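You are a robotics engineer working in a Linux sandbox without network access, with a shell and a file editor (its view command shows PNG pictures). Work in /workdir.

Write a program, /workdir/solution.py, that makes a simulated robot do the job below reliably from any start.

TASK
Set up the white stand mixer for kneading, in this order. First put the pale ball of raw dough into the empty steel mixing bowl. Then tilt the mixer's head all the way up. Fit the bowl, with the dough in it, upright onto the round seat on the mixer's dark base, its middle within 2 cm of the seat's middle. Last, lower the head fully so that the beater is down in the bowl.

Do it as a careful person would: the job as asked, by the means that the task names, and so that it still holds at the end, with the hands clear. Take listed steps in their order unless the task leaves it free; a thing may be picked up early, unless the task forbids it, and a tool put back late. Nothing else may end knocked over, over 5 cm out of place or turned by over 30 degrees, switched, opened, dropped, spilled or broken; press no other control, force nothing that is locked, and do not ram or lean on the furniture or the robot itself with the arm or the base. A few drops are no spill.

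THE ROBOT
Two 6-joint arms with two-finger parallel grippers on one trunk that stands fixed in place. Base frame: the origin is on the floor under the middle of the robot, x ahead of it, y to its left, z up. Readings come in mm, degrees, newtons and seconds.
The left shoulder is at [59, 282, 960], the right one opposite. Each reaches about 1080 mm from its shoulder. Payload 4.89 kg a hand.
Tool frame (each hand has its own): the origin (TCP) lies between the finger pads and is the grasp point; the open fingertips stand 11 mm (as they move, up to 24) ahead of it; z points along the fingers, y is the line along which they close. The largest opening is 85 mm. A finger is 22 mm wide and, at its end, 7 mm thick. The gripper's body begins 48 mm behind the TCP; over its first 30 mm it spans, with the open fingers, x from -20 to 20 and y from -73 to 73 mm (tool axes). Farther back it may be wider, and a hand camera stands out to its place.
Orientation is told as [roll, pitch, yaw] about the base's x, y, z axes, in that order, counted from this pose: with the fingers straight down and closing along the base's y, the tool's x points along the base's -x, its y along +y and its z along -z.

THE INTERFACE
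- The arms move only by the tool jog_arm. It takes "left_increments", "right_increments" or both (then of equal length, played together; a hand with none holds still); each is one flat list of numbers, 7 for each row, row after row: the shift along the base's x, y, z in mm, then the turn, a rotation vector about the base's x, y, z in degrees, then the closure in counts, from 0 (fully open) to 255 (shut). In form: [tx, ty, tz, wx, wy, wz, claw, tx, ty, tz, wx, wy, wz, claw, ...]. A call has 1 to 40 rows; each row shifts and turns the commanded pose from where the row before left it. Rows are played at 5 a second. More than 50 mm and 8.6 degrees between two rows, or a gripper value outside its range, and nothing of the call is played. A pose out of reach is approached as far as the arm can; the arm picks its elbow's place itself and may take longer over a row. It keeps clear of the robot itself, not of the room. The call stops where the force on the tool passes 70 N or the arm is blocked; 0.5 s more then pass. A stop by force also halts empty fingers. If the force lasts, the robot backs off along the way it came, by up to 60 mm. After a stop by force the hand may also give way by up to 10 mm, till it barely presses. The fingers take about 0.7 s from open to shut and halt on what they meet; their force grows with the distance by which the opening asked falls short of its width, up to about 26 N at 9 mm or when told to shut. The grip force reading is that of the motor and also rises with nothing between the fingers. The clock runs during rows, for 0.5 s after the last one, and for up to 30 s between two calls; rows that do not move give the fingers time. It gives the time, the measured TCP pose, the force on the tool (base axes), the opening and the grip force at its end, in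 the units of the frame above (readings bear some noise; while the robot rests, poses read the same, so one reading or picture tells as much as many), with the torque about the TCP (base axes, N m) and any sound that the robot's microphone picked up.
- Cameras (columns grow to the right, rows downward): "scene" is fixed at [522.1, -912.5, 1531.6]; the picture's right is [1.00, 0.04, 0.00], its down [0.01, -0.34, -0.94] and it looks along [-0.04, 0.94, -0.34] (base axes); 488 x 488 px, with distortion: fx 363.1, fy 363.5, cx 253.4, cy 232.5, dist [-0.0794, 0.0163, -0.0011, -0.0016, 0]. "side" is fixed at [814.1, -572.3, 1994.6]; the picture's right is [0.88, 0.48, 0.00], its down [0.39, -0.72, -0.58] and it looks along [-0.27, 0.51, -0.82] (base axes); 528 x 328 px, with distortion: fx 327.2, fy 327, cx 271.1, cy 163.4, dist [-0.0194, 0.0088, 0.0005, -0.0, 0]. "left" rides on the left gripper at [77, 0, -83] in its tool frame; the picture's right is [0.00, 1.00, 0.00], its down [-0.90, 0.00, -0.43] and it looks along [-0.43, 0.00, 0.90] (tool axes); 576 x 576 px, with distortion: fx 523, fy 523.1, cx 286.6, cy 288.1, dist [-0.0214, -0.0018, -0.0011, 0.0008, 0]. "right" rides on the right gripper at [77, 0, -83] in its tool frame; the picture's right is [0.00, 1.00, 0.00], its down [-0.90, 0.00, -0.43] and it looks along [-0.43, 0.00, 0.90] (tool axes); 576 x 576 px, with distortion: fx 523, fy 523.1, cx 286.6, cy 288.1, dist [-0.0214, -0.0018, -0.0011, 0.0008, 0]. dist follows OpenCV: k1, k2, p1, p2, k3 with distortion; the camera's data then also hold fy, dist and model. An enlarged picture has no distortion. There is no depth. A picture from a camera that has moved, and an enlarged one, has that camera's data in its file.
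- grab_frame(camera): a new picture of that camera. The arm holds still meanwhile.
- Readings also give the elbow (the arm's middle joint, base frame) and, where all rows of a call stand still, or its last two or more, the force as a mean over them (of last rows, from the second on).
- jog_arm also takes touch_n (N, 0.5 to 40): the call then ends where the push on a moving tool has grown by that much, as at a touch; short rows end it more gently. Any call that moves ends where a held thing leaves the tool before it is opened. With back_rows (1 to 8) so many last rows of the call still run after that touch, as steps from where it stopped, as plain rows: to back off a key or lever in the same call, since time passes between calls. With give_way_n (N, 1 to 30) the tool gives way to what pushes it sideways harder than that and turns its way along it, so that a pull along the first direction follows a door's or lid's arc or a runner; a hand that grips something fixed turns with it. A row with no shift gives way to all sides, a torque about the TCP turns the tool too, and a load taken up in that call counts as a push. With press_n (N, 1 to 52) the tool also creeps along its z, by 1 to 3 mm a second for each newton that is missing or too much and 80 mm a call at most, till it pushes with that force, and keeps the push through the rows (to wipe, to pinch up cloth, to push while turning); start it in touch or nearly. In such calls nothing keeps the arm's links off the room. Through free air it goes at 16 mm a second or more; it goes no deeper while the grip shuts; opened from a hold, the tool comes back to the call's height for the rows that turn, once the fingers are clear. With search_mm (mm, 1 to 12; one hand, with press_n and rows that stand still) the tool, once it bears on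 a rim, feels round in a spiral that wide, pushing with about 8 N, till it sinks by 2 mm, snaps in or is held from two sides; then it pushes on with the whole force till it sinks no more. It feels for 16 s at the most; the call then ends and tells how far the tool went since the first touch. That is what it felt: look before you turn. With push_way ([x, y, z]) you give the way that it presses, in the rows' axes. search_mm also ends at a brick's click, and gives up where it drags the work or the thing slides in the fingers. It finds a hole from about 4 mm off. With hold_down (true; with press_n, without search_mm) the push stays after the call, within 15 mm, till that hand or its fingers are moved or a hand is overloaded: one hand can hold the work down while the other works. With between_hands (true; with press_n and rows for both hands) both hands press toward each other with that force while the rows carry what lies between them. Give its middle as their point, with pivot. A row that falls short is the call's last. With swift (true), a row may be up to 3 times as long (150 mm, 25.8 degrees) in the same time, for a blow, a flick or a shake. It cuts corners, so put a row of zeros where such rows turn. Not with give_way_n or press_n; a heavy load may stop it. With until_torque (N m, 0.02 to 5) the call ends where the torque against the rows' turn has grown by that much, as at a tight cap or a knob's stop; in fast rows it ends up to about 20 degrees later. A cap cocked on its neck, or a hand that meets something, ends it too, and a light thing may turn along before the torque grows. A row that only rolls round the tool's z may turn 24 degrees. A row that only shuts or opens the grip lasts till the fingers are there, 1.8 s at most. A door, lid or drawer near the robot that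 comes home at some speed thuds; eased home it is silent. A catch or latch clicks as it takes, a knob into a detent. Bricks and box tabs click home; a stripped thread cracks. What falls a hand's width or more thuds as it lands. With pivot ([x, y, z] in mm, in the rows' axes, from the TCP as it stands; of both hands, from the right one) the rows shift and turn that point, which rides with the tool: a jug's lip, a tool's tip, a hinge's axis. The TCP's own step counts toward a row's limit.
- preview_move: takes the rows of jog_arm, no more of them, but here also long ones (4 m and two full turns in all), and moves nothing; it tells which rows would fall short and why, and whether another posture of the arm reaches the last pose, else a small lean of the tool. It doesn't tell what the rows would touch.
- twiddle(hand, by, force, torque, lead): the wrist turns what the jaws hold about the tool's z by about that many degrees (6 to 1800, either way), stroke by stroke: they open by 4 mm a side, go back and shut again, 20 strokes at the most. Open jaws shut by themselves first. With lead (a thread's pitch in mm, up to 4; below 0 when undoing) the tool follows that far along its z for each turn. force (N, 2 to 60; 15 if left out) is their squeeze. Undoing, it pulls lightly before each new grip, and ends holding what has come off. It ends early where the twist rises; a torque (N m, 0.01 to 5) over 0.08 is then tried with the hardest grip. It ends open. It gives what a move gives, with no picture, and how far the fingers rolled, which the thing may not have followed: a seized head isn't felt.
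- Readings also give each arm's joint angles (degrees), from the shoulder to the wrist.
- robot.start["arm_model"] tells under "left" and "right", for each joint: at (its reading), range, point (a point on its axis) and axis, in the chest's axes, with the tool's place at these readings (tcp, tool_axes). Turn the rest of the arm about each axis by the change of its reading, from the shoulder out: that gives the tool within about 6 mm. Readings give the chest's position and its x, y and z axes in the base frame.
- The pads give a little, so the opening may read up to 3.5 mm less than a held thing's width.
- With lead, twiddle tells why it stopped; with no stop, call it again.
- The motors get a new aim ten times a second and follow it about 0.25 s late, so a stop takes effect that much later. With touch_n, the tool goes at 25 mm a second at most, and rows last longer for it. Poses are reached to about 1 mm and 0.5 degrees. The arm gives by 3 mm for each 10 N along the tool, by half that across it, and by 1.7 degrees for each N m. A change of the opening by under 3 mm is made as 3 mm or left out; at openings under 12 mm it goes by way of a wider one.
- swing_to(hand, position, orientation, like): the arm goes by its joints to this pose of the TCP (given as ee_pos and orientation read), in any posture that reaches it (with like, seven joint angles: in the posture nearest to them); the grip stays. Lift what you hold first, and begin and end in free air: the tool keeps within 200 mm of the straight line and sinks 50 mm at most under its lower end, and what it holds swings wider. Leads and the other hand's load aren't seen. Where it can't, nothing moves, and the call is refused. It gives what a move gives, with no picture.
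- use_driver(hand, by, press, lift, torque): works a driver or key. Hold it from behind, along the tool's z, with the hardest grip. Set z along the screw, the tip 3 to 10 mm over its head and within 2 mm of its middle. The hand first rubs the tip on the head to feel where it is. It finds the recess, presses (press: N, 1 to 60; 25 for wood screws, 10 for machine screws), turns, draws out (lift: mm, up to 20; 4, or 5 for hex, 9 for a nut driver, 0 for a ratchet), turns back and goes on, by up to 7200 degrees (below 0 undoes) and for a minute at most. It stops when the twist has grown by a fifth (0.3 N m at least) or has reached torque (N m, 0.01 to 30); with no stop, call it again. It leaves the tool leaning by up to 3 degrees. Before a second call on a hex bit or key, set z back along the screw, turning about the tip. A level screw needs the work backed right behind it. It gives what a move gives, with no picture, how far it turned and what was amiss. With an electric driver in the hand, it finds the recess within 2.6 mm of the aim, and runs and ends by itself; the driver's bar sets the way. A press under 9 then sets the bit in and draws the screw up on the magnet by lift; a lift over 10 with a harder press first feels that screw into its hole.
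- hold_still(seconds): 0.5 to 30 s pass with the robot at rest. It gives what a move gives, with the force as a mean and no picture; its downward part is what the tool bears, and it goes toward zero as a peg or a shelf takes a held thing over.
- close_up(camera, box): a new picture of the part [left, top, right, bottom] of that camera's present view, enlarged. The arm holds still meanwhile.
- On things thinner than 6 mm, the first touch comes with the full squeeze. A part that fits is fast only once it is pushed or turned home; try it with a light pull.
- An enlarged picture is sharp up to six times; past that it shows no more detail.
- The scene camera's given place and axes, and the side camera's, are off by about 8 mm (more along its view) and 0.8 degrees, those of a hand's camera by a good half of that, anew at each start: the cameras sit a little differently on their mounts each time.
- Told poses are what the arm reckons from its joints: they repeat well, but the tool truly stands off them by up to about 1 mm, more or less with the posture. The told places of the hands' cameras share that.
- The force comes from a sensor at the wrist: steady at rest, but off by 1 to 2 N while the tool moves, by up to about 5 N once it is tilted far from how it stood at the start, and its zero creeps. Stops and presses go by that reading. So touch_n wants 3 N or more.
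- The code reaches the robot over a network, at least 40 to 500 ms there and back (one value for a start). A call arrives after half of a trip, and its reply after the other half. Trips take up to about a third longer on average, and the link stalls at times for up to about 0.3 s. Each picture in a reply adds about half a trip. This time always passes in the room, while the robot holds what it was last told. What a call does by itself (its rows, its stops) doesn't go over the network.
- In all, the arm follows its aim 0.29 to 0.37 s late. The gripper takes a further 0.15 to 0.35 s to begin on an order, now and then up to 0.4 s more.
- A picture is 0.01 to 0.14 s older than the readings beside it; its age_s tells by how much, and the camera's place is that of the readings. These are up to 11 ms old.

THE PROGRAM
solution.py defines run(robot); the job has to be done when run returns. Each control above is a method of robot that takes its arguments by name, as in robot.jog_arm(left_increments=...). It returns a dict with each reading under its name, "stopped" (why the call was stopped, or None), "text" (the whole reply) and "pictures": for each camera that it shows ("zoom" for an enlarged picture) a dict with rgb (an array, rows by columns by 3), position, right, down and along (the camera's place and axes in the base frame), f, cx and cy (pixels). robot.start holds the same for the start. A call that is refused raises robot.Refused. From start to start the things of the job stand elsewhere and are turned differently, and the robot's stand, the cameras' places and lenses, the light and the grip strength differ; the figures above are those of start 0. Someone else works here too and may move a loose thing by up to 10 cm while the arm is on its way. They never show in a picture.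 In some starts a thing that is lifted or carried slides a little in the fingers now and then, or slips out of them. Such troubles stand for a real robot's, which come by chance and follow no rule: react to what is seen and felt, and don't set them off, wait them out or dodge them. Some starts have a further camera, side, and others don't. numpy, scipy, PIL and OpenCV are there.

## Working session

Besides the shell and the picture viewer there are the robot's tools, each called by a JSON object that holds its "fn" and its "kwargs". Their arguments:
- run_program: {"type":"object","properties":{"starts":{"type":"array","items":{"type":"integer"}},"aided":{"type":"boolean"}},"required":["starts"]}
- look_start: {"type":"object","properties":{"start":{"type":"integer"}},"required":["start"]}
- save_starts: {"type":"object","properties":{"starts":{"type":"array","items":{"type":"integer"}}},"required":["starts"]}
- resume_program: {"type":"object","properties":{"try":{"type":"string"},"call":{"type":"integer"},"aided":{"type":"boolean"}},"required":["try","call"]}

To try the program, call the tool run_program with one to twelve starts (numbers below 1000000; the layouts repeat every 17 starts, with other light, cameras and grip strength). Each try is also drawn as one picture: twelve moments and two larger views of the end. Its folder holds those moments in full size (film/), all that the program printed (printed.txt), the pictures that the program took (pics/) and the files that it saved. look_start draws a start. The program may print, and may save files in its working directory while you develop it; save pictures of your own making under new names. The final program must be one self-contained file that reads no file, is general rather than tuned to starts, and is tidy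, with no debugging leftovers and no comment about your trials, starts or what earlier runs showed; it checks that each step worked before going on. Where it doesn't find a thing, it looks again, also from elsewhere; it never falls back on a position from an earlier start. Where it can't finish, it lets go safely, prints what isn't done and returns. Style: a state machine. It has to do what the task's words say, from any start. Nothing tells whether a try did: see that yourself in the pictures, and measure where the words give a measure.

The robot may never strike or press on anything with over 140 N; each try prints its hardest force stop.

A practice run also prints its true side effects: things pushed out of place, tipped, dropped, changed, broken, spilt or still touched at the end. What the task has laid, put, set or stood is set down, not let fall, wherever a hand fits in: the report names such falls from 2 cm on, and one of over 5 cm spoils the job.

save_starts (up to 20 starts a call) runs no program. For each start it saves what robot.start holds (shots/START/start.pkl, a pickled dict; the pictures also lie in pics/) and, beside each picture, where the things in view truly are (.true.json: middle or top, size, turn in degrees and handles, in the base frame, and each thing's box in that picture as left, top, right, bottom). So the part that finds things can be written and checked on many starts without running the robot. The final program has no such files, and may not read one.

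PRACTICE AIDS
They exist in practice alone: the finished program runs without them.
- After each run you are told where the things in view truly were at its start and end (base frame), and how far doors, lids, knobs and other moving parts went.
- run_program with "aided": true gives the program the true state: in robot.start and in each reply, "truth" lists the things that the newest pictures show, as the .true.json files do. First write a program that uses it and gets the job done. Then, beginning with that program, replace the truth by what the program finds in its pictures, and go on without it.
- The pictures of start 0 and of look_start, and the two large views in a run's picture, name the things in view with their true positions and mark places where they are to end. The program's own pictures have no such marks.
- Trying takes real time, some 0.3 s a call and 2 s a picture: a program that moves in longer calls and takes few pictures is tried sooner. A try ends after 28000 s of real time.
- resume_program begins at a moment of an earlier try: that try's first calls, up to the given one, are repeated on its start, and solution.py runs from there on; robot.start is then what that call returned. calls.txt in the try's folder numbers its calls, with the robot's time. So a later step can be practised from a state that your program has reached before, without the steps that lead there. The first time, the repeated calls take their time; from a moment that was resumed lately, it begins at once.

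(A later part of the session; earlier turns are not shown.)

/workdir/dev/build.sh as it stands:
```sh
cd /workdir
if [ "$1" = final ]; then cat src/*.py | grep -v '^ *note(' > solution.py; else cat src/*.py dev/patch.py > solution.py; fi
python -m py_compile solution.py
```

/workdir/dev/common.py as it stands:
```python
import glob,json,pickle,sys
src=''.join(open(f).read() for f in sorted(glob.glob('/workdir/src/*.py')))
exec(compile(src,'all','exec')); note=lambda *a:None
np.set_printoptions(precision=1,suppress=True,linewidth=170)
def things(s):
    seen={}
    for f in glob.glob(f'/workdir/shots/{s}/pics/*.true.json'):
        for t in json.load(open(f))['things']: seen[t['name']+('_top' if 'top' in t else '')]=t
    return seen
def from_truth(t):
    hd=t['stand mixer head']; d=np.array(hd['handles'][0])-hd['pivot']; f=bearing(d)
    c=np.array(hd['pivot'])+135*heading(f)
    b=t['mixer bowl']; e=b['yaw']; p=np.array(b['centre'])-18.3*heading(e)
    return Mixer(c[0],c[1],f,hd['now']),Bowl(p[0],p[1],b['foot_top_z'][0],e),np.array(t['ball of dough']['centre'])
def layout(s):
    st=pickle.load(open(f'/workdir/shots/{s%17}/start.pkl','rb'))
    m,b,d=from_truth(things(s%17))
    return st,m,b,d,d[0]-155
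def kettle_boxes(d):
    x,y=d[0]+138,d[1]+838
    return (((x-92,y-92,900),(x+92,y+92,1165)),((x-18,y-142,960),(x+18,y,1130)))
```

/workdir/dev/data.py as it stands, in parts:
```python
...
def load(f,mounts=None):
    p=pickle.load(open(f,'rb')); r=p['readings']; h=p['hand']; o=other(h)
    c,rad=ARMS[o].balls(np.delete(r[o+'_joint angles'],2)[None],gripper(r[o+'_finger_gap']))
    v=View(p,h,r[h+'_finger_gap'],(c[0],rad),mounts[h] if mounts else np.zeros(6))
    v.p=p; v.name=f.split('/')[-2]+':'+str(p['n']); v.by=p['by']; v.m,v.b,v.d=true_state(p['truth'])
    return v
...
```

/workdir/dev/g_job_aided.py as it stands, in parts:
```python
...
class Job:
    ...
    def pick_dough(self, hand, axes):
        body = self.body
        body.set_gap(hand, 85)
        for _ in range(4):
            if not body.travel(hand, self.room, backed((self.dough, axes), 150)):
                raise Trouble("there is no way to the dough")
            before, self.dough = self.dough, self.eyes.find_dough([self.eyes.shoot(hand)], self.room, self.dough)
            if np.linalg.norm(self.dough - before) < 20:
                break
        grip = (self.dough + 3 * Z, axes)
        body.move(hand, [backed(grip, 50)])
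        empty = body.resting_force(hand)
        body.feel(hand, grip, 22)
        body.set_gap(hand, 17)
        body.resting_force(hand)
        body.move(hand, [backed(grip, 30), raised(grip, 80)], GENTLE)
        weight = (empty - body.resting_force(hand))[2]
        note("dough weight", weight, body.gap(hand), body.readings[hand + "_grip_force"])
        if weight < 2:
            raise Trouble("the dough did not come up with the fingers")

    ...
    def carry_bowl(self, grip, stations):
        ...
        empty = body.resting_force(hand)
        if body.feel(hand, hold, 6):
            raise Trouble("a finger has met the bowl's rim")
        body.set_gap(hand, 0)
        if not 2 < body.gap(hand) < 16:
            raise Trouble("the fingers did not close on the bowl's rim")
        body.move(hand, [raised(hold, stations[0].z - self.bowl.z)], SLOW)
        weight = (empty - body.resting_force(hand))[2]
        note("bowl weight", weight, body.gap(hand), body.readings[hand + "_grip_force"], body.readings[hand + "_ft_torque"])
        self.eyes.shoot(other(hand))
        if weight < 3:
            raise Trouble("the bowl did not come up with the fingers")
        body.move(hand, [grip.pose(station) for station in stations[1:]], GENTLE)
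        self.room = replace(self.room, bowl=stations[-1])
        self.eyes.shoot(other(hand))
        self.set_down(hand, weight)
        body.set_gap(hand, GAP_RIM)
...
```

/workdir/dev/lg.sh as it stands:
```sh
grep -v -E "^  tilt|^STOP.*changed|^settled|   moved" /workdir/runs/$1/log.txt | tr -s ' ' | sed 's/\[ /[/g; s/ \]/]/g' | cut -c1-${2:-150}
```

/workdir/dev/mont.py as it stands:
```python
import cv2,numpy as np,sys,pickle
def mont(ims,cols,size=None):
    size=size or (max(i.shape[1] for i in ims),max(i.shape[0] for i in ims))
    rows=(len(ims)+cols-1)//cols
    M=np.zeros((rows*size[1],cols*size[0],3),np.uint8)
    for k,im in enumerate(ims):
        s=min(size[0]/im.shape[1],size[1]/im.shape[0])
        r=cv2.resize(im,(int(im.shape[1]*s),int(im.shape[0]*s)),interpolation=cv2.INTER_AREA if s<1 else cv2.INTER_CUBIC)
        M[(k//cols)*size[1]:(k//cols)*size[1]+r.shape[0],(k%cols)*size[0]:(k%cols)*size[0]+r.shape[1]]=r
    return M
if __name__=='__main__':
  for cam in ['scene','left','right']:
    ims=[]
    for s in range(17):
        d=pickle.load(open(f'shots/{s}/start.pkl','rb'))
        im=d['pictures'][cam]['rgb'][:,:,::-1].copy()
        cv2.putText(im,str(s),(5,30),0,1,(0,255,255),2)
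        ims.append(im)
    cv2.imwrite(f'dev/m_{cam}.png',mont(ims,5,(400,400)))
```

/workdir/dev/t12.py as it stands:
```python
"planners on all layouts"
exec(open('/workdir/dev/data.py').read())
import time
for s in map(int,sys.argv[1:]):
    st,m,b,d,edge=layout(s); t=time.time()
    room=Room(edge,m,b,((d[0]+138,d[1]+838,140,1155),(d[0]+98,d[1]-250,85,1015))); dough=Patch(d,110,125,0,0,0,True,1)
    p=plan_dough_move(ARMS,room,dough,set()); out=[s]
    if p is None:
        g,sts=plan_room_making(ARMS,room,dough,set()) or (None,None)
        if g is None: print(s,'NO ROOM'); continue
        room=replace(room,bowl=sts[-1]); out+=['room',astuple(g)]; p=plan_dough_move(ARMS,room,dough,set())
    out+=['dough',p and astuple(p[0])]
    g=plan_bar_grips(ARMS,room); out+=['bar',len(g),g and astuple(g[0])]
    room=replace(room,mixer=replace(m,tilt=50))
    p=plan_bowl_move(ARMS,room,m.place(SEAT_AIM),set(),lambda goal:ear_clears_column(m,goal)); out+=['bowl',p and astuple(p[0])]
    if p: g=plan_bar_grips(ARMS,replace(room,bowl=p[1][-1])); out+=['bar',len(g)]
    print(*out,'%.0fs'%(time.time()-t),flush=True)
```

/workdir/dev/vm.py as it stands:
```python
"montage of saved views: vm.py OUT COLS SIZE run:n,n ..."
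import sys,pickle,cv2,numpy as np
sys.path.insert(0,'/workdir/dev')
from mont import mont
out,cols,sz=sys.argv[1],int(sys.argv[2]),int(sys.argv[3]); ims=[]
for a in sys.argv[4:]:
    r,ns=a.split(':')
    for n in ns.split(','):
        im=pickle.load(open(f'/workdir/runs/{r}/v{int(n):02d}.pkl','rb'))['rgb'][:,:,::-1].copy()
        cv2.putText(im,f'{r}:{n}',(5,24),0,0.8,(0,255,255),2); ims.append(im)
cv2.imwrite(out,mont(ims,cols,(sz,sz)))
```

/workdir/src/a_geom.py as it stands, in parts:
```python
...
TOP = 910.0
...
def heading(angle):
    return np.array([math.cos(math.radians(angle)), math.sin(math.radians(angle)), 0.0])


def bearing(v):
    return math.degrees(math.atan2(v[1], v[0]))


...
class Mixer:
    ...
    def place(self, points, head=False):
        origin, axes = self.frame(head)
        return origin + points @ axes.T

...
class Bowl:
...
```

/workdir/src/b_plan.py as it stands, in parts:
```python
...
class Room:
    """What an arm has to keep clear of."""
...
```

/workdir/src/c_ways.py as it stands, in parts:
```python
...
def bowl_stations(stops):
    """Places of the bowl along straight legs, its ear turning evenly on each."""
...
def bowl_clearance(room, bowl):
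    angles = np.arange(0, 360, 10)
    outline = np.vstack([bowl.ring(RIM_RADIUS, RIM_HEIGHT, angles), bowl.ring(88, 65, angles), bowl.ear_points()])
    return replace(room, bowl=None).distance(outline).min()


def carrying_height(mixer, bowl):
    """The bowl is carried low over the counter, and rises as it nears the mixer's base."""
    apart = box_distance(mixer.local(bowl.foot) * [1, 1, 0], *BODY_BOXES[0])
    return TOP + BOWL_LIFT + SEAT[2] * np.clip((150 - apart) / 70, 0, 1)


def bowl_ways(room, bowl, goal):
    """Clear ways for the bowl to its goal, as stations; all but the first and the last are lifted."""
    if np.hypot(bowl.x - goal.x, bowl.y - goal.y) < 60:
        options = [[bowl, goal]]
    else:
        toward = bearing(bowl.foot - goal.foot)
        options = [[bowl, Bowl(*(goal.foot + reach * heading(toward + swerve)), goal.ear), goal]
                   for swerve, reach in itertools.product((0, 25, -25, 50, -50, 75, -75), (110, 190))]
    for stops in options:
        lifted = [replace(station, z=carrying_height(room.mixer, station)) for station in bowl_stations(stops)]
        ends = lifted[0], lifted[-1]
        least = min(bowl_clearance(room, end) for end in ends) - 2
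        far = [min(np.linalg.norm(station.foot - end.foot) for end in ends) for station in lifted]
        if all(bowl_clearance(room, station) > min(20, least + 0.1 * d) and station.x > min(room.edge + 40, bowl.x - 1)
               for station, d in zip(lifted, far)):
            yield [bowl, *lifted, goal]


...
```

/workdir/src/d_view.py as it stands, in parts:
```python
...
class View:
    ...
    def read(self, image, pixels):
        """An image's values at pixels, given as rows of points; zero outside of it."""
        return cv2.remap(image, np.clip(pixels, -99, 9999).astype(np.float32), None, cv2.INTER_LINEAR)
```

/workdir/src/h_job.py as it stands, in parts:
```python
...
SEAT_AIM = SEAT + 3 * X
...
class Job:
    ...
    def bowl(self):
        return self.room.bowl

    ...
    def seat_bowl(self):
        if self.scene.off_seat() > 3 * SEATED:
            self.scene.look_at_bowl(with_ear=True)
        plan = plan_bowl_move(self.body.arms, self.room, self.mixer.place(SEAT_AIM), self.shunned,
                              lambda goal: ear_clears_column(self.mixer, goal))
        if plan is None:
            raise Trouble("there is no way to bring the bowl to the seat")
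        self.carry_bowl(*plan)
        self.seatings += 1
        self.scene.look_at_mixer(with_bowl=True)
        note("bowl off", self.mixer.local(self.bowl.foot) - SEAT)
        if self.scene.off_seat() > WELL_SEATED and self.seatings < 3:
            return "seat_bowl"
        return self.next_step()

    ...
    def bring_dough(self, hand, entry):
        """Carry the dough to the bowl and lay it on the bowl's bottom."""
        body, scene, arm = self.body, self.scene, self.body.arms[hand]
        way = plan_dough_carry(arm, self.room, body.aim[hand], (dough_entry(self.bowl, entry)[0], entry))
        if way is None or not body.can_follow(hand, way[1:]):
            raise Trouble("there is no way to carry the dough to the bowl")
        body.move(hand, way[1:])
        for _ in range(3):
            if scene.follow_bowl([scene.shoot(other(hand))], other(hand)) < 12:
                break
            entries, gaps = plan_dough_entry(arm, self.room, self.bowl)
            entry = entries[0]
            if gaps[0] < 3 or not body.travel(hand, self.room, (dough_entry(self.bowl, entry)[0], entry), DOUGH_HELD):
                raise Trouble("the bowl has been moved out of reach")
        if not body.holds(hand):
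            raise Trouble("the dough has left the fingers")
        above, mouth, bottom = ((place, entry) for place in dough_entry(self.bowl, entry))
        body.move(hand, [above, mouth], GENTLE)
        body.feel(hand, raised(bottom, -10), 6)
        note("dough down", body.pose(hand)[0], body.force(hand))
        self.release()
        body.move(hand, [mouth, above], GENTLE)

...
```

```bash
cd /workdir && export OMP_NUM_THREADS=1; cat > /tmp/t.py <<'E'
exec(open('/workdir/dev/data.py').read())
st,m,b,d,edge=layout(14)
room=Room(edge,replace(m,tilt=50),Bowl(600,283),((d[0]+138,d[1]+838,140,1155),)); bowl=room.bowl; spot=m.place(SEAT_AIM)
for tw,sw,reach in ((60,0,190),(90,0,190),(90,25,190),(90,-25,190)):
    goal=Bowl(*spot,tw); toward=bearing(bowl.foot-goal.foot)
    L=[replace(s,z=carrying_height(room.mixer,s)) for s in bowl_stations([bowl,Bowl(*(goal.foot+reach*heading(toward+sw)),tw),goal])]
    print(tw,sw,[(round(s.x),round(s.y),round(s.z-TOP),round(bowl_clearance(room,s))) for s in L[::2]+L[-1:]])
E
python /tmp/t.py
```

```text
60 0 [(600, 283, 28, 60), (601, 257, 28, 78), (602, 231, 28, 88), (602, 205, 33, 80), (603, 179, 49, 80), (604, 153, 64, 91), (605, 127, 69, 76), (606, 89, 69, 50), (607, 51, 69, 30), (608, 13, 69, 18), (609, -25, 69, 15), (610, -63, 69, 14), (610, -63, 69, 14)]
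90 0 [(600, 283, 28, 60), (601, 266, 28, 72), (601, 248, 28, 76), (602, 231, 28, 77), (602, 214, 28, 82), (603, 196, 38, 79), (603, 179, 49, 80), (604, 162, 59, 86), (604, 145, 69, 87), (605, 127, 69, 76), (606, 89, 69, 50), (607, 51, 69, 30), (608, 13, 69, 18), (609, -25, 69, 15), (610, -63, 69, 14), (610, -63, 69, 14)]
90 25 [(600, 283, 28, 60), (592, 263, 28, 80), (583, 244, 28, 88), (575, 224, 28, 88), (567, 205, 33, 80), (558, 185, 45, 79), (550, 166, 56, 84), (541, 146, 68, 87), (533, 127, 69, 76), (525, 107, 69, 67), (542, 73, 69, 62), (559, 39, 69, 62), (576, 5, 69, 48), (593, -29, 69, 31), (610, -63, 69, 14), (610, -63, 69, 14)]
90 -25 [(600, 283, 28, 60), (609, 264, 28, 67), (619, 245, 28, 72), (628, 226, 28, 71), (638, 207, 32, 72), (647, 188, 44, 78), (657, 169, 55, 83), (666, 150, 66, 63), (676, 131, 69, 42), (685, 112, 69, 21), (670, 77, 69, 3), (655, 42, 69, -8), (640, 7, 69, -10), (625, -28, 69, -1), (610, -63, 69, 14), (610, -63, 69, 14)]
```

```bash
cd /workdir && export OMP_NUM_THREADS=1; sed -i 's/min(20, least + 0.1 \* d)/min(16, least + 0.04 * d)/' src/c_ways.py && python dev/t12.py 14 4 16 | tr -d "',"; sh dev/build.sh
```

```text
14 room (left 1 90 0) dough (right -150 0 0) bar 358 (right 1 0 10 -15) bowl (left 1 165 30) bar 358 10s
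4 room (left 1 90 0) dough (right 60 0 0) bar 334 (left 1 0 10 -15) bowl (left 1 165 30) bar 334 10s
16 room (left 1 135 0) dough (right 60 0 0) bar 306 (right 1 0 10 -15) bowl (right 1 285 30) bar 312 10s
```

{"fn": "run_program", "kwargs": {"starts": [36,44,48,50,42,46], "aided": true}}

```text
start 36: the program ran to its end; ended at 324 s after 223 calls; force stops 0; side effects: none; picture: runs/012_start36/film.png
truly, at the start (base frame, mm): ball of dough middle [680.0, -350.0, 929.0]; mixer bowl top [678.0, 161.0, 916.0], turned 0.0 degrees; stand mixer head middle [913.0, -212.0, 1196.0], turned to -0.0 degrees (shut 0.0, open 50.0); mixer bowl middle [696.0, 161.0, 985.0], turned 0.0 degrees; stand mixer middle [913.0, -201.0, 1022.0], turned -180.0 degrees; stand mixer speed dial middle [841.0, -287.0, 1198.0], turned to 0.0 degrees (shut 0.0, open 120.0); kettle switch middle [721.0, 433.0, 948.0], turned to 0.0 degrees (shut 0.0, open 14.0); kettle lid middle [819.0, 485.0, 1125.0], turned to -0.0 degrees (shut 0.0, open 82.0); kettle middle [818.0, 457.0, 1024.0], turned -90.0 degrees
truly, at the end (base frame, mm): ball of dough middle [924.0, -138.0, 983.0]; mixer bowl top [912.0, -135.0, 957.0], turned -1.0 degrees; stand mixer head middle [913.0, -212.0, 1197.0], turned to 0.4 degrees (shut 0.0, open 50.0); mixer bowl middle [930.0, -135.0, 1026.0], turned -1.0 degrees; stand mixer middle [913.0, -201.0, 1022.0], turned -180.0 degrees; stand mixer speed dial middle [841.0, -287.0, 1198.0], turned to 0.0 degrees (shut 0.0, open 120.0)
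truly, parts that move: stand mixer head turns from 0 (shut) to 50 (open) degrees: -0 at the start, -0 to 50 on the way, 0.4 at the end; stand mixer speed dial turns from 0 (shut) to 120 (open) degrees: 0 at the start, 0 to 0 on the way, 0 at the end; kettle switch turns from 0 (shut) to 14 (open) degrees: 0 at the start, 0 to 0 on the way, 0 at the end; kettle lid turns from 0 (shut) to 82 (open) degrees: -0 at the start, -0 to -0 on the way, -0 at the end; stand mixer beater turns from 0 (shut) to 180 (open) degrees: 0 at the start, 0 to 23.2 on the way, 23.2 at the end; top oven counter drawer slides from 0 (shut) to 475 (open) mm: 0 at the start, 0 to 0 on the way, 0 at the end; second oven counter drawer slides from 0 (shut) to 475 (open) mm: 0 at the start, 0 to 0 on the way, 0 at the end
Done: the dough is in the bowl, the bowl on its seat and the head down.

start 44: the program ran to its end; ended at 396 s after 243 calls; force stops 0; side effects: none; picture: runs/012_start44/film.png
truly, at the start (base frame, mm): ball of dough middle [680.0, -400.0, 929.0]; mixer bowl top [626.0, 170.0, 916.0], turned 0.0 degrees; stand mixer head middle [948.0, -111.0, 1196.0], turned to -0.0 degrees (shut 0.0, open 50.0); mixer bowl middle [644.0, 170.0, 985.0], turned 0.0 degrees; stand mixer middle [937.0, -112.0, 1022.0], turned -87.0 degrees; kettle lid middle [819.0, 435.0, 1125.0], turned to -0.0 degrees (shut 0.0, open 82.0); kettle switch middle [721.0, 383.0, 948.0], turned to 0.0 degrees (shut 0.0, open 14.0); kettle middle [818.0, 407.0, 1024.0], turned -90.0 degrees; stand mixer beater middle [867.0, -116.0, 1041.0], turned to 0.0 degrees (shut 0.0, open 180.0)
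truly, at the end (base frame, mm): ball of dough middle [853.0, -115.0, 984.0]; mixer bowl top [834.0, -117.0, 957.0], turned -66.0 degrees; stand mixer head middle [919.0, -117.0, 1197.0], turned to 0.5 degrees (shut 0.0, open 50.0); mixer bowl middle [841.0, -134.0, 1026.0], turned -66.0 degrees; stand mixer middle [908.0, -117.0, 1022.0], turned -90.0 degrees; kettle lid middle [819.0, 435.0, 1125.0], turned to -0.0 degrees (shut 0.0, open 82.0)
truly, parts that move: stand mixer head turns from 0 (shut) to 50 (open) degrees: -0 at the start, -0 to 50 on the way, 0.5 at the end; kettle lid turns from 0 (shut) to 82 (open) degrees: -0 at the start, -0 to -0 on the way, -0 at the end; kettle switch turns from 0 (shut) to 14 (open) degrees: 0 at the start, 0 to 0 on the way, 0 at the end; stand mixer beater turns from 0 (shut) to 180 (open) degrees: 0 at the start, -0.2 to 0.1 on the way, -0.2 at the end; stand mixer speed dial turns from 0 (shut) to 120 (open) degrees: 0 at the start, 0 to 0 on the way, 0 at the end; top oven counter drawer slides from 0 (shut) to 475 (open) mm: 0 at the start, 0 to 0 on the way, 0 at the end; second oven counter drawer slides from 0 (shut) to 475 (open) mm: 0 at the start, 0 to 0 on the way, 0 at the end
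Done: the dough is in the bowl, the bowl on its seat and the head down.

start 48: the program ran to its end; ended at 388 s after 258 calls; force stops 0; side effects: none; picture: runs/012_start48/film.png
truly, at the start (base frame, mm): ball of dough middle [680.0, -350.0, 929.0]; mixer bowl top [633.0, 223.0, 916.0], turned 0.0 degrees; stand mixer head middle [694.0, -62.0, 1196.0], turned to -0.0 degrees (shut 0.0, open 50.0); mixer bowl middle [651.0, 223.0, 985.0], turned 0.0 degrees; stand mixer middle [683.0, -62.0, 1022.0], turned -90.0 degrees; stand mixer speed dial middle [768.0, -134.0, 1198.0], turned to 0.0 degrees (shut 0.0, open 120.0); stand mixer beater middle [613.0, -62.0, 1041.0], turned to 0.0 degrees (shut 0.0, open 180.0); kettle switch middle [721.0, 433.0, 948.0], turned to 0.0 degrees (shut 0.0, open 14.0); kettle lid middle [819.0, 485.0, 1125.0], turned to -0.0 degrees (shut 0.0, open 82.0); kettle middle [818.0, 457.0, 1024.0], turned -90.0 degrees
truly, at the end (base frame, mm): ball of dough middle [638.0, -74.0, 987.0]; mixer bowl top [618.0, -59.0, 957.0], turned -60.0 degrees; stand mixer head middle [694.0, -62.0, 1196.0], turned to 0.2 degrees (shut 0.0, open 50.0); mixer bowl middle [627.0, -75.0, 1026.0], turned -60.0 degrees; stand mixer middle [683.0, -62.0, 1022.0], turned -90.0 degrees
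truly, parts that move: stand mixer head turns from 0 (shut) to 50 (open) degrees: -0 at the start, -0 to 50 on the way, 0.2 at the end; stand mixer speed dial turns from 0 (shut) to 120 (open) degrees: 0 at the start, 0 to 0 on the way, 0 at the end; stand mixer beater turns from 0 (shut) to 180 (open) degrees: 0 at the start, -58 to 0.1 on the way, -56 at the end; kettle switch turns from 0 (shut) to 14 (open) degrees: 0 at the start, 0 to 0 on the way, 0 at the end; kettle lid turns from 0 (shut) to 82 (open) degrees: -0 at the start, -0 to -0 on the way, -0 at the end; top oven counter drawer slides from 0 (shut) to 475 (open) mm: 0 at the start, 0 to 0 on the way, 0 at the end; second oven counter drawer slides from 0 (shut) to 475 (open) mm: 0 at the start, 0 to 0 on the way, 0 at the end
Done: the dough is in the bowl, the bowl on its seat and the head down.

start 50: the program ran to its end; ended at 491 s after 304 calls; force stops 0; side effects: none; picture: runs/012_start50/film.png
truly, at the start (base frame, mm): ball of dough middle [680.0, -400.0, 929.0]; stand mixer head middle [781.0, -105.0, 1196.0], turned to -0.0 degrees (shut 0.0, open 50.0); mixer bowl middle [773.0, 153.0, 985.0], turned 0.0 degrees; stand mixer middle [770.0, -104.0, 1022.0], turned -94.0 degrees; stand mixer beater middle [700.0, -99.0, 1041.0], turned to 0.0 degrees (shut 0.0, open 180.0); stand mixer speed dial middle [850.0, -182.0, 1198.0], turned to 0.0 degrees (shut 0.0, open 120.0); kettle lid middle [819.0, 435.0, 1125.0], turned to -0.0 degrees (shut 0.0, open 82.0); kettle switch middle [721.0, 383.0, 948.0], turned to 0.0 degrees (shut 0.0, open 14.0); kettle middle [818.0, 407.0, 1024.0], turned -90.0 degrees
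truly, at the end (base frame, mm): ball of dough middle [698.0, -122.0, 985.0]; stand mixer head middle [781.0, -105.0, 1196.0], turned to 0.4 degrees (shut 0.0, open 50.0); mixer bowl middle [704.0, -121.0, 1026.0], turned -67.0 degrees; stand mixer middle [770.0, -104.0, 1022.0], turned -94.0 degrees
truly, parts that move: stand mixer head turns from 0 (shut) to 50 (open) degrees: -0 at the start, -0 to 50 on the way, 0.4 at the end; stand mixer beater turns from 0 (shut) to 180 (open) degrees: 0 at the start, -55.7 to 0.1 on the way, -55.5 at the end; stand mixer speed dial turns from 0 (shut) to 120 (open) degrees: 0 at the start, 0 to 0 on the way, 0 at the end; kettle lid turns from 0 (shut) to 82 (open) degrees: -0 at the start, -0 to -0 on the way, -0 at the end; kettle switch turns from 0 (shut) to 14 (open) degrees: 0 at the start, 0 to 0 on the way, 0 at the end; top oven counter drawer slides from 0 (shut) to 475 (open) mm: 0 at the start, 0 to 0 on the way, 0 at the end; second oven counter drawer slides from 0 (shut) to 475 (open) mm: 0 at the start, 0 to 0 on the way, 0 at the end
Done: the dough is in the bowl, the bowl on its seat and the head down.

start 42: the program ran to its end; ended at 381 s after 222 calls; force stops 0; side effects: none; picture: runs/012_start42/film.png
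truly, at the start (base frame, mm): ball of dough middle [680.0, -350.0, 929.0]; mixer bowl top [626.0, 204.0, 916.0], turned 0.0 degrees; stand mixer head middle [960.0, 9.0, 1196.0], turned to -0.0 degrees (shut 0.0, open 50.0); mixer bowl middle [644.0, 204.0, 985.0], turned 0.0 degrees; stand mixer middle [958.0, 20.0, 1022.0], turned -172.0 degrees; kettle switch middle [721.0, 433.0, 948.0], turned to 0.0 degrees (shut 0.0, open 14.0); kettle lid middle [819.0, 485.0, 1125.0], turned to -0.0 degrees (shut 0.0, open 82.0); kettle middle [818.0, 457.0, 1024.0], turned -90.0 degrees; stand mixer speed dial middle [898.0, -74.0, 1198.0], turned to 0.0 degrees (shut 0.0, open 120.0)
truly, at the end (base frame, mm): ball of dough middle [956.0, 86.0, 983.0]; mixer bowl top [943.0, 87.0, 957.0], turned -2.0 degrees; stand mixer head middle [960.0, 9.0, 1197.0], turned to 0.6 degrees (shut 0.0, open 50.0); mixer bowl middle [961.0, 86.0, 1026.0], turned -2.0 degrees; stand mixer middle [958.0, 20.0, 1022.0], turned -172.0 degrees; kettle lid middle [819.0, 485.0, 1125.0], turned to -0.0 degrees (shut 0.0, open 82.0); stand mixer speed dial middle [898.0, -75.0, 1199.0], turned to 0.0 degrees (shut 0.0, open 120.0); kettle middle [818.0, 457.0, 1024.0], turned -90.0 degrees
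truly, parts that move: stand mixer head turns from 0 (shut) to 50 (open) degrees: -0 at the start, -0 to 50 on the way, 0.6 at the end; kettle switch turns from 0 (shut) to 14 (open) degrees: 0 at the start, 0 to 0 on the way, 0 at the end; kettle lid turns from 0 (shut) to 82 (open) degrees: -0 at the start, -0 to -0 on the way, -0 at the end; stand mixer speed dial turns from 0 (shut) to 120 (open) degrees: 0 at the start, 0 to 0 on the way, 0 at the end; stand mixer beater turns from 0 (shut) to 180 (open) degrees: 0 at the start, 0 to 22.4 on the way, 22.2 at the end; top oven counter drawer slides from 0 (shut) to 475 (open) mm: 0 at the start, 0 to 0 on the way, 0 at the end; second oven counter drawer slides from 0 (shut) to 475 (open) mm: 0 at the start, 0 to 0 on the way, 0 at the end
Done: the dough is in the bowl, the bowl on its seat and the head down.

start 46: the program ran to its end; ended at 371 s after 210 calls; force stops 0; side effects: none; picture: runs/012_start46/film.png
truly, at the start (base frame, mm): ball of dough middle [730.0, -400.0, 929.0]; mixer bowl top [729.0, 161.0, 916.0], turned 0.0 degrees; stand mixer head middle [993.0, -97.0, 1196.0], turned to -0.0 degrees (shut 0.0, open 50.0); mixer bowl middle [747.0, 161.0, 985.0], turned 0.0 degrees; stand mixer middle [982.0, -97.0, 1022.0], turned -93.0 degrees; kettle switch middle [771.0, 383.0, 948.0], turned to 0.0 degrees (shut 0.0, open 14.0); kettle lid middle [869.0, 435.0, 1125.0], turned to -0.0 degrees (shut 0.0, open 82.0); kettle middle [868.0, 407.0, 1024.0], turned -90.0 degrees
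truly, at the end (base frame, mm): ball of dough middle [901.0, -107.0, 986.0]; mixer bowl top [881.0, -96.0, 957.0], turned -63.0 degrees; stand mixer head middle [970.0, -92.0, 1197.0], turned to 0.7 degrees (shut 0.0, open 50.0); mixer bowl middle [889.0, -112.0, 1026.0], turned -63.0 degrees; stand mixer middle [958.0, -93.0, 1022.0], turned -90.0 degrees; kettle lid middle [869.0, 435.0, 1125.0], turned to -0.0 degrees (shut 0.0, open 82.0)
truly, parts that move: stand mixer head turns from 0 (shut) to 50 (open) degrees: -0 at the start, -0 to 50 on the way, 0.7 at the end; kettle switch turns from 0 (shut) to 14 (open) degrees: 0 at the start, 0 to 0 on the way, 0 at the end; kettle lid turns from 0 (shut) to 82 (open) degrees: -0 at the start, -0 to -0 on the way, -0 at the end; stand mixer beater turns from 0 (shut) to 180 (open) degrees: 0 at the start, -54.1 to 0.2 on the way, -54.1 at the end; stand mixer speed dial turns from 0 (shut) to 120 (open) degrees: 0 at the start, 0 to 0 on the way, 0 at the end; top oven counter drawer slides from 0 (shut) to 475 (open) mm: 0 at the start, 0 to 0 on the way, 0 at the end; second oven counter drawer slides from 0 (shut) to 475 (open) mm: 0 at the start, 0 to 0 on the way, 0 at the end
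Done: the dough is in the bowl, the bowl on its seat and the head down.
```

```bash
cd /workdir && cat > dev/sum.py <<'E'
"short summary of dev runs: sum.py RUNPREFIX"
import sys,glob,re,pickle
for d in sorted(glob.glob(f'/workdir/runs/{sys.argv[1]}*/')):
    L=[re.sub(r'\s+',' ',l.strip()).replace('[ ','[').replace(' ]',']') for l in open(d+'log.txt')]
    print('==',d.split('/')[-2],' '.join(l.split()[1][:6] for l in L if l.startswith('STATE')))
    for l in L:
        if re.match(r'TROUBLE|CRASH|PREVIEW|MISS',l) or l.startswith('STOP') and 'changed' not in l: print('  ',l[:170])
    g=lambda k,f:' '.join(f(l) for l in L if l.startswith(k))
    print('   ear',g('ear',lambda l:l.split()[1][:-2]+l.split()[2][0]+'/'+l.split()[4]),'| dough',g('dough weight',lambda l:' '.join(l.split()[2:5])),g('dough down',lambda l:l.split()[4]),'| bowl',g('bowl weight',lambda l:' '.join(l.split()[2:4])),'| off',g('bowl off',lambda l:l[9:-4]+']'),'| chk',max([max(abs(float(x)) for x in l[13:-1].split()[:2]) for l in L if l.startswith('check mixer [')],default=0),sum(l=='check mixer None' for l in L))
    if len(sys.argv)>2:
        o=0
        for f in sorted(glob.glob(d+'v*.pkl')):
            p=pickle.load(open(f,'rb'))
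            if 'stand mixer beater' in p['fresh']:
                a=p['truth']['stand mixer beater']['now']; print('  ',p['n'],p['by'][-2][:7],p['by'][-1][:7],a,end='')
        print()
E
python dev/sum.py 012 b
```

```text
== 012_start36 survey put_do raise_ seat_b lower_
   STOP stopped in row 18 (right hand): the force on the tool change [683.9 163.6 979.4] [684.5 164.3 972.] [-1.5 -0.5 0.8] 19.2
   ear 0T/12.5 0T/12.4 | dough 4.4 20.5 9.3 979.4] | bowl 10.4 7.5 | off [0.5 4.] [-4.9 1.6] | chk 2.8 0
   5 pick_do follow_ 0.0   6 put_dou bring_d 0.0   7 look_at rounds_ 0.0   8 look_at rounds_ 0.0   9 look_at rounds_ 0.0   11 raise_h swing_h 0.0   12 raise_h swing_h 0.0   14 look_at rounds_ 0.0   15 look_at rounds_ 0.0   16 look_at rounds_ 0.0   19 seat_bo carry_b 0.0   21 look_at rounds_ 0.0   22 lower_h swing_h 0.0   23 lower_h swing_h 0.0
== 012_start42 survey put_do raise_ seat_b lower_
   STOP stopped in row 18 (right hand): the force on the tool change [630.9 211.8 978.3] [631.5 212.5 972.] [-1.5 -0.3 -0.7] 19.7
   STOP stopped in row 1 (left hand): the held thing left the tool; the commanded pose is now the measured one [896.1 181.6 1198.2] [899.5 182.7 1177.1] [0.4 -2.6 8.5] 11.3
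   ear 0T/11.5 0T/11.3 | dough 4.3 20.9 8.0 978.3] | bowl 10.0 9.6 | off [2.4 10.3] [-2.7 6.4] | chk 2.5 0
   6 put_dou bring_d 0.0   11 raise_h swing_h 0.0   12 raise_h swing_h 0.0   13 look_at rounds_ 0.0   14 look_at rounds_ 0.0   15 look_at rounds_ 0.0   16 look_at rounds_ 0.0   19 seat_bo carry_b 0.0   20 look_at rounds_ 0.0   21 look_at rounds_ 0.0   22 lower_h swing_h 0.0   23 lower_h swing_h 0.0
== 012_start44 survey put_do raise_ seat_b seat_b lower_
   STOP stopped in row 10 (right hand): the force on the tool change [884.9 -117.1 1411.6] [887.7 -116.8 1410.4] [1.4 3.3 0.4] 50.4
   ear 0F/13.4 0T/12.8 | dough 4.2 18.8 9.5 974.2] | bowl 11.3 6.0 9.7 8.0 | off [11.6 1.2] [10.1 0.7] [3.1 0.6] | chk 3.8 0
   1 survey survey 0.0   2 survey survey 0.0   5 pick_do follow_ 0.0   6 put_dou bring_d 0.0   7 look_at rounds_ 0.0   8 look_at rounds_ 0.0   9 look_at rounds_ 0.0   11 raise_h swing_h 0.0   12 raise_h swing_h 0.0   13 look_at rounds_ 0.0   14 look_at rounds_ 0.0   15 look_at rounds_ 0.0   16 look_at rounds_ 0.0   17 seat_bo carry_b 0.0   18 seat_bo carry_b 0.0   19 seat_bo carry_b 0.0   20 look_at rounds_ 0.0   21 look_at rounds_ 0.0   22 seat_bo carry_b 0.0   23 seat_bo carry_b 0.0   24 seat_bo carry_b 0.0   25 look_at rounds_ 0.1   26 look_at rounds_ 0.1   27 lower_h swing_h 0.1   28 lower_h swing_h 0.1
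== 012_start46 survey put_do raise_ seat_b lower_
   STOP stopped in row 18 (right hand): the force on the tool change [737.7 168.2 978.5] [739.1 167. 972.] [-0.1 1.8 -0.6] 18.0
   STOP stopped in row 10 (right hand): the force on the tool change [932.7 -94.6 1413.2] [937.6 -95.5 1410.1] [2.7 1.7 1.2] 50.5
   ear 0T/14.0 0T/14.1 | dough 3.5 18.3 8.9 978.5] | bowl 11.0 5.9 | off [10.2 1.3] [6.2 3.5] | chk 1.8 0
   5 pick_do follow_ 0.0   6 put_dou bring_d 0.0   7 look_at rounds_ 0.0   8 look_at rounds_ 0.0   9 look_at rounds_ 0.0   11 raise_h swing_h 0.0   12 raise_h swing_h 0.0   13 look_at rounds_ 0.2   14 look_at rounds_ 0.2   15 look_at rounds_ 0.2   16 look_at rounds_ 0.2   17 seat_bo carry_b 0.2   18 seat_bo carry_b 0.2   19 seat_bo carry_b 0.2   20 look_at rounds_ 0.2   21 look_at rounds_ 0.2   22 lower_h swing_h 0.2   23 lower_h swing_h 0.2
== 012_start48 survey put_do make_r survey put_do raise_ seat_b lower_
   MISS 3.7 [514.5 111.7 1297.9] [516.3 110.5 1294.9] [-0.1 -0.3 0.2] [33.5, 24.2, 0.0, 41.3, 76.1, 76.1, -10.3]
   ear 0T/-0.1 -3T/14.5 -3T/15.1 | dough 4.2 18.0 8.1 976.1] | bowl 6.1 5.3 10.4 6.4 | off [-3.9 -3.2] [-6.3 -3.] | chk 2.1 0
   1 survey survey 0.0   2 survey survey 0.0   5 look_at rounds_ 0.0   6 look_at rounds_ 0.0   7 make_ro carry_b 0.0   8 make_ro carry_b 0.0   9 make_ro carry_b 0.0   14 pick_do follow_ 0.0   15 put_dou bring_d 0.0   16 look_at rounds_ 0.0   17 look_at rounds_ 0.0   18 look_at rounds_ 0.0   20 raise_h swing_h 0.0   21 raise_h swing_h 0.0   22 look_at rounds_ 0.0   23 look_at rounds_ 0.0   24 look_at rounds_ 0.0   25 look_at rounds_ 0.0   26 seat_bo carry_b 0.0   27 seat_bo carry_b 0.0   28 seat_bo carry_b 0.0   29 look_at rounds_ 0.0   30 look_at rounds_ 0.0   31 lower_h swing_h 0.0   32 lower_h swing_h 0.0   33 look_at rounds_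 -56.0
== 012_start50 survey put_do make_r survey put_do make_r survey put_do raise_ seat_b lower_
   ear 0T/-1.8 -3T/-1.2 -3F/13.8 -3T/13.8 | dough 4.1 19.6 9.9 975.7] | bowl 5.5 3.2 7.3 5.2 9.8 6.8 | off [6.4 2.9] [1.9 5.1] | chk 4.7 0
   5 look_at rounds_ 0.0   6 look_at rounds_ 0.0   7 make_ro carry_b 0.0   8 make_ro carry_b 0.0   9 carry_b follow_ 0.0   10 make_ro carry_b 0.0   11 survey survey 0.0   12 survey survey 0.0   15 look_at rounds_ 0.0   16 look_at rounds_ 0.0   17 make_ro carry_b 0.0   18 make_ro carry_b 0.0   19 make_ro carry_b 0.0   24 pick_do follow_ 0.0   25 put_dou bring_d 0.0   26 look_at rounds_ 0.0   27 look_at rounds_ 0.0   28 look_at rounds_ 0.0   30 raise_h swing_h 0.0   31 raise_h swing_h 0.0   32 look_at rounds_ 0.0   33 look_at rounds_ 0.0   34 look_at rounds_ 0.0   35 look_at rounds_ 0.0   36 seat_bo carry_b 0.0   37 seat_bo carry_b 0.0   38 seat_bo carry_b 0.0   39 look_at rounds_ 0.0   40 look_at rounds_ 0.0   41 lower_h swing_h 0.0   42 lower_h swing_h 0.0
```

```bash
cd /workdir && sed -i "s/l.startswith('STOP') and 'changed' not in l/l.startswith('STOP') and 'tool change' not in l/" dev/sum.py; grep -B9 -A6 "held thing" runs/012_start42/log.txt | cut -c1-110; sh dev/lg.sh 012_start50 | sed -n '2,24p'; python dev/vm.py /tmp/m.png 4 320 012_start50:7,8,9,10,17,18,19,25
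```

```text
  tilt 1.2 push 12.9 out -0.7 side -1.4 gap 10.8
  tilt 0.8 push 13.1 out 0.8 side -1.0 gap 10.8
  tilt 0.5 push 14.8 out -0.9 side -1.5 gap 10.8
  tilt 0.2 push 15.8 out -0.9 side -2.4 gap 10.8
  tilt 0.0 push 18.6 out -0.3 side 0.0 gap 10.8
  tilt -0.1 push 21.6 out -0.4 side -0.7 gap 10.8
  tilt -0.1 push 25.6 out -0.2 side -2.4 gap 11.3
  tilt -0.1 push 31.9 out -1.8 side -4.2 gap 11.3
  tilt -0.1 push 36.2 out -1.0 side -5.2 gap 11.3
STOP stopped in row 1 (left hand): the held thing left the tool; the commanded pose is now the measured one [ 
  tilt 0.0 push 7.8 out -0.2 side -0.3 gap 11.3
  tilt 0.2 push 11.6 out -1.4 side -0.8 gap 10.8
  tilt 0.2 push 14.8 out -1.0 side -1.7 gap 10.8
  tilt -0.0 push 16.4 out -0.5 side -0.5 gap 10.8
  tilt -0.1 push 20.9 out -2.7 side -2.2 gap 11.3
  tilt -0.1 push 26.0 out -2.4 side -4.0 gap 11.3
survey err m[0.8 0.5 -0.2 -0.1] b[-1. 0.3 0. 0.] dough [-3.2 0.2 0.] 114x120 c0.53 r0.06 True False
STATE put_dough 11.9
STATE make_room 11.9
ear 0.0 True yellow -1.8
RimGrip(hand='left', flip=1, around=120, lean=0) [670. 182.8 910. 0.]
check mixer [-1.5 -1.7 0.3 0.2]
follow bowl err m[0.8 0.5 -0.2 -0.1] b[1.8 0.5 0. 0.] [2.6 0.7 0.]
bowl weight 5.5 3.2 26.7 [0.65, 0.13, 0.01]
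check mixer [-1.3 0.4 0.1 0.1]
 set down 1 [620.3 268.5 1034.5] [-1.2 0.1 -0.4] [0.49, 0.17, -0.01] 2.9
STATE survey 77.8
survey err m[1. 0.3 -0.2 -0.1] b[0.7 0.7 0. 0.6] dough [-3.9 0.9 0.] 116x117 c0.52 r0.06 True False
STATE put_dough 93.5
STATE make_room 93.5
ear -3.0 True yellow -1.2
RimGrip(hand='left', flip=1, around=45, lean=0) [630. 158.9 910. -3.]
check mixer [-1. -0.9 -0.3 0.]
follow bowl err m[1. 0.3 -0.2 -0.1] b[3. -0.2 0. 0.6] [3.7 0. 0.]
bowl weight 7.3 5.2 29.3 [0.42, -0.39, 0.0]
check mixer [-1.6 -1.4 0. 0.2]
 set down 2 [703.2 224.5 1035.] [0.8 1. 1.7] [0.23, -0.28, 0.01] 5.2
STATE survey 155.5
survey err m[1.3 0.1 -0.1 -0.1] b[-0.4 0.8 0. 0.1] dough [-3.4 0.5 0.] 116x119 c0.52 r0.06 True False
```

View /tmp/m.png

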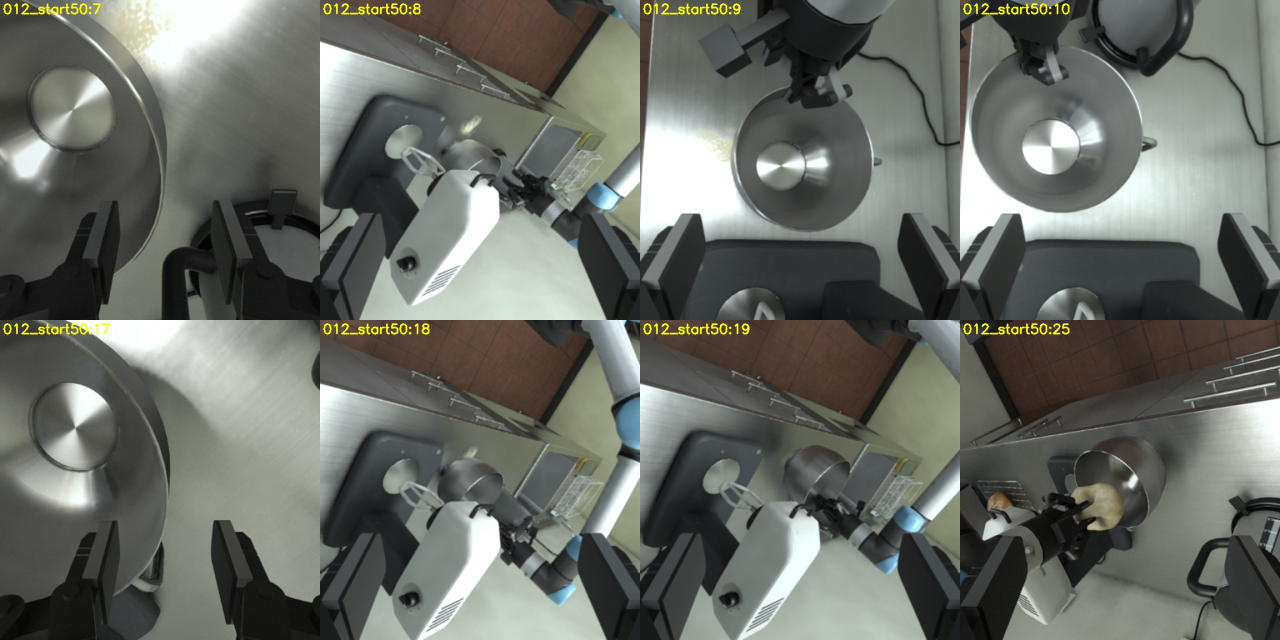

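```bash
cd /workdir && cat > dev/arc.py <<'E'
import sys,glob,re
for d in sorted(sum([glob.glob(f'/workdir/runs/{a}*/') for a in sys.argv[2:]],[])):
    seqs=[[]]
    for l in open(d+'log.txt'):
        if l.startswith('  tilt'): seqs[-1].append((float(l.split()[1]),float(l.split()[3])))
        elif l.startswith('BarGrip') and seqs[-1]: seqs.append([])
    for s in seqs:
        if s and (s[-1][0]>s[0][0])==(sys.argv[1]=='up'): print(d.split('/')[-2][4:],'mid %.0f'%s[len(s)//3][1],' '.join('%.1f:%.0f'%x for x in s[-13:]))
E
python dev/arc.py down 010 012; python dev/arc.py up 010 012
```

```text
start18 mid 2 2.5:7 1.9:7 1.6:6 1.1:8 1.0:10 0.5:10 0.2:12 -0.1:14 -0.3:17 -0.3:22 -0.3:26 -0.3:32 -0.3:36
start21 mid 3 3.4:3 3.1:3 2.5:3 2.0:2 1.5:1 1.1:2 0.8:3 0.4:6 0.2:8 0.1:14 0.1:17 0.1:26 0.1:30
start36 mid 1 2.4:9 2.1:10 1.6:10 1.1:10 0.7:11 0.5:12 0.2:14 -0.1:17 -0.2:21 -0.2:25 -0.2:29 -0.2:35 -0.2:39
start42 mid 2 0.0:19 -0.1:22 -0.1:26 -0.1:32 -0.1:36 0.0:8 0.2:12 0.2:15 -0.0:16 -0.1:21 -0.1:26 -0.2:32 -0.2:35
start44 mid 3 3.4:9 2.9:10 2.5:10 2.0:10 1.6:10 1.1:11 0.8:12 0.6:14 0.3:16 0.2:22 0.2:27 0.2:34 0.2:37
start46 mid 3 4.0:7 3.4:6 3.0:6 2.5:7 2.2:8 1.8:9 1.5:10 1.3:13 1.0:14 0.8:17 0.7:24 0.7:27 0.7:33
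start48 mid 1 3.4:4 2.9:4 2.5:4 2.2:5 1.7:6 1.3:6 0.9:6 0.5:8 0.3:11 0.1:16 0.1:24 0.1:29 0.0:38
start50 mid 2 3.4:4 3.0:4 2.7:5 2.2:6 1.9:7 1.5:7 1.0:8 0.7:9 0.3:12 -0.0:14 -0.1:18 -0.1:26 -0.1:33
start18 mid 7 46.2:4 46.7:4 47.3:3 47.7:3 48.2:3 48.6:2 49.2:2 49.8:1 50.0:2 50.4:5 50.5:8 50.5:14 50.7:16
start21 mid 8 45.6:6 46.1:5 46.7:4 47.1:4 47.5:4 48.0:3 48.4:4 48.9:4 49.3:2 49.8:2 50.2:5 50.3:12 50.6:16
start36 mid 8 46.2:4 46.5:4 47.0:4 47.5:4 48.0:2 48.4:3 49.0:2 49.3:1 49.7:2 50.0:4 50.2:7 50.2:11 50.2:15
start42 mid 7 44.0:5 45.7:3 46.3:3 46.5:3 47.1:2 47.6:1 48.2:1 48.6:1 49.0:1 49.5:3 49.9:8 49.9:12 49.9:15
start44 mid 7 39.7:22 41.7:21 43.5:20 45.7:15 46.3:14 46.8:16 47.4:14 47.8:15 48.5:14 48.8:18 49.1:20 49.1:32 49.1:39
start46 mid 7 41.6:19 43.4:19 45.6:17 46.3:16 46.9:15 47.3:15 48.0:13 48.5:12 49.1:13 49.5:15 49.8:19 49.8:28 49.8:36
start48 mid 7 45.8:1 46.1:2 46.6:3 47.1:3 47.4:2 48.0:1 48.3:2 49.0:2 49.4:0 49.7:2 50.0:4 50.1:12 50.4:15
start50 mid 7 45.3:5 45.7:3 46.2:4 46.7:3 47.3:2 47.7:3 48.3:2 48.6:1 49.2:2 49.4:4 49.7:6 49.8:15 50.0:15
```

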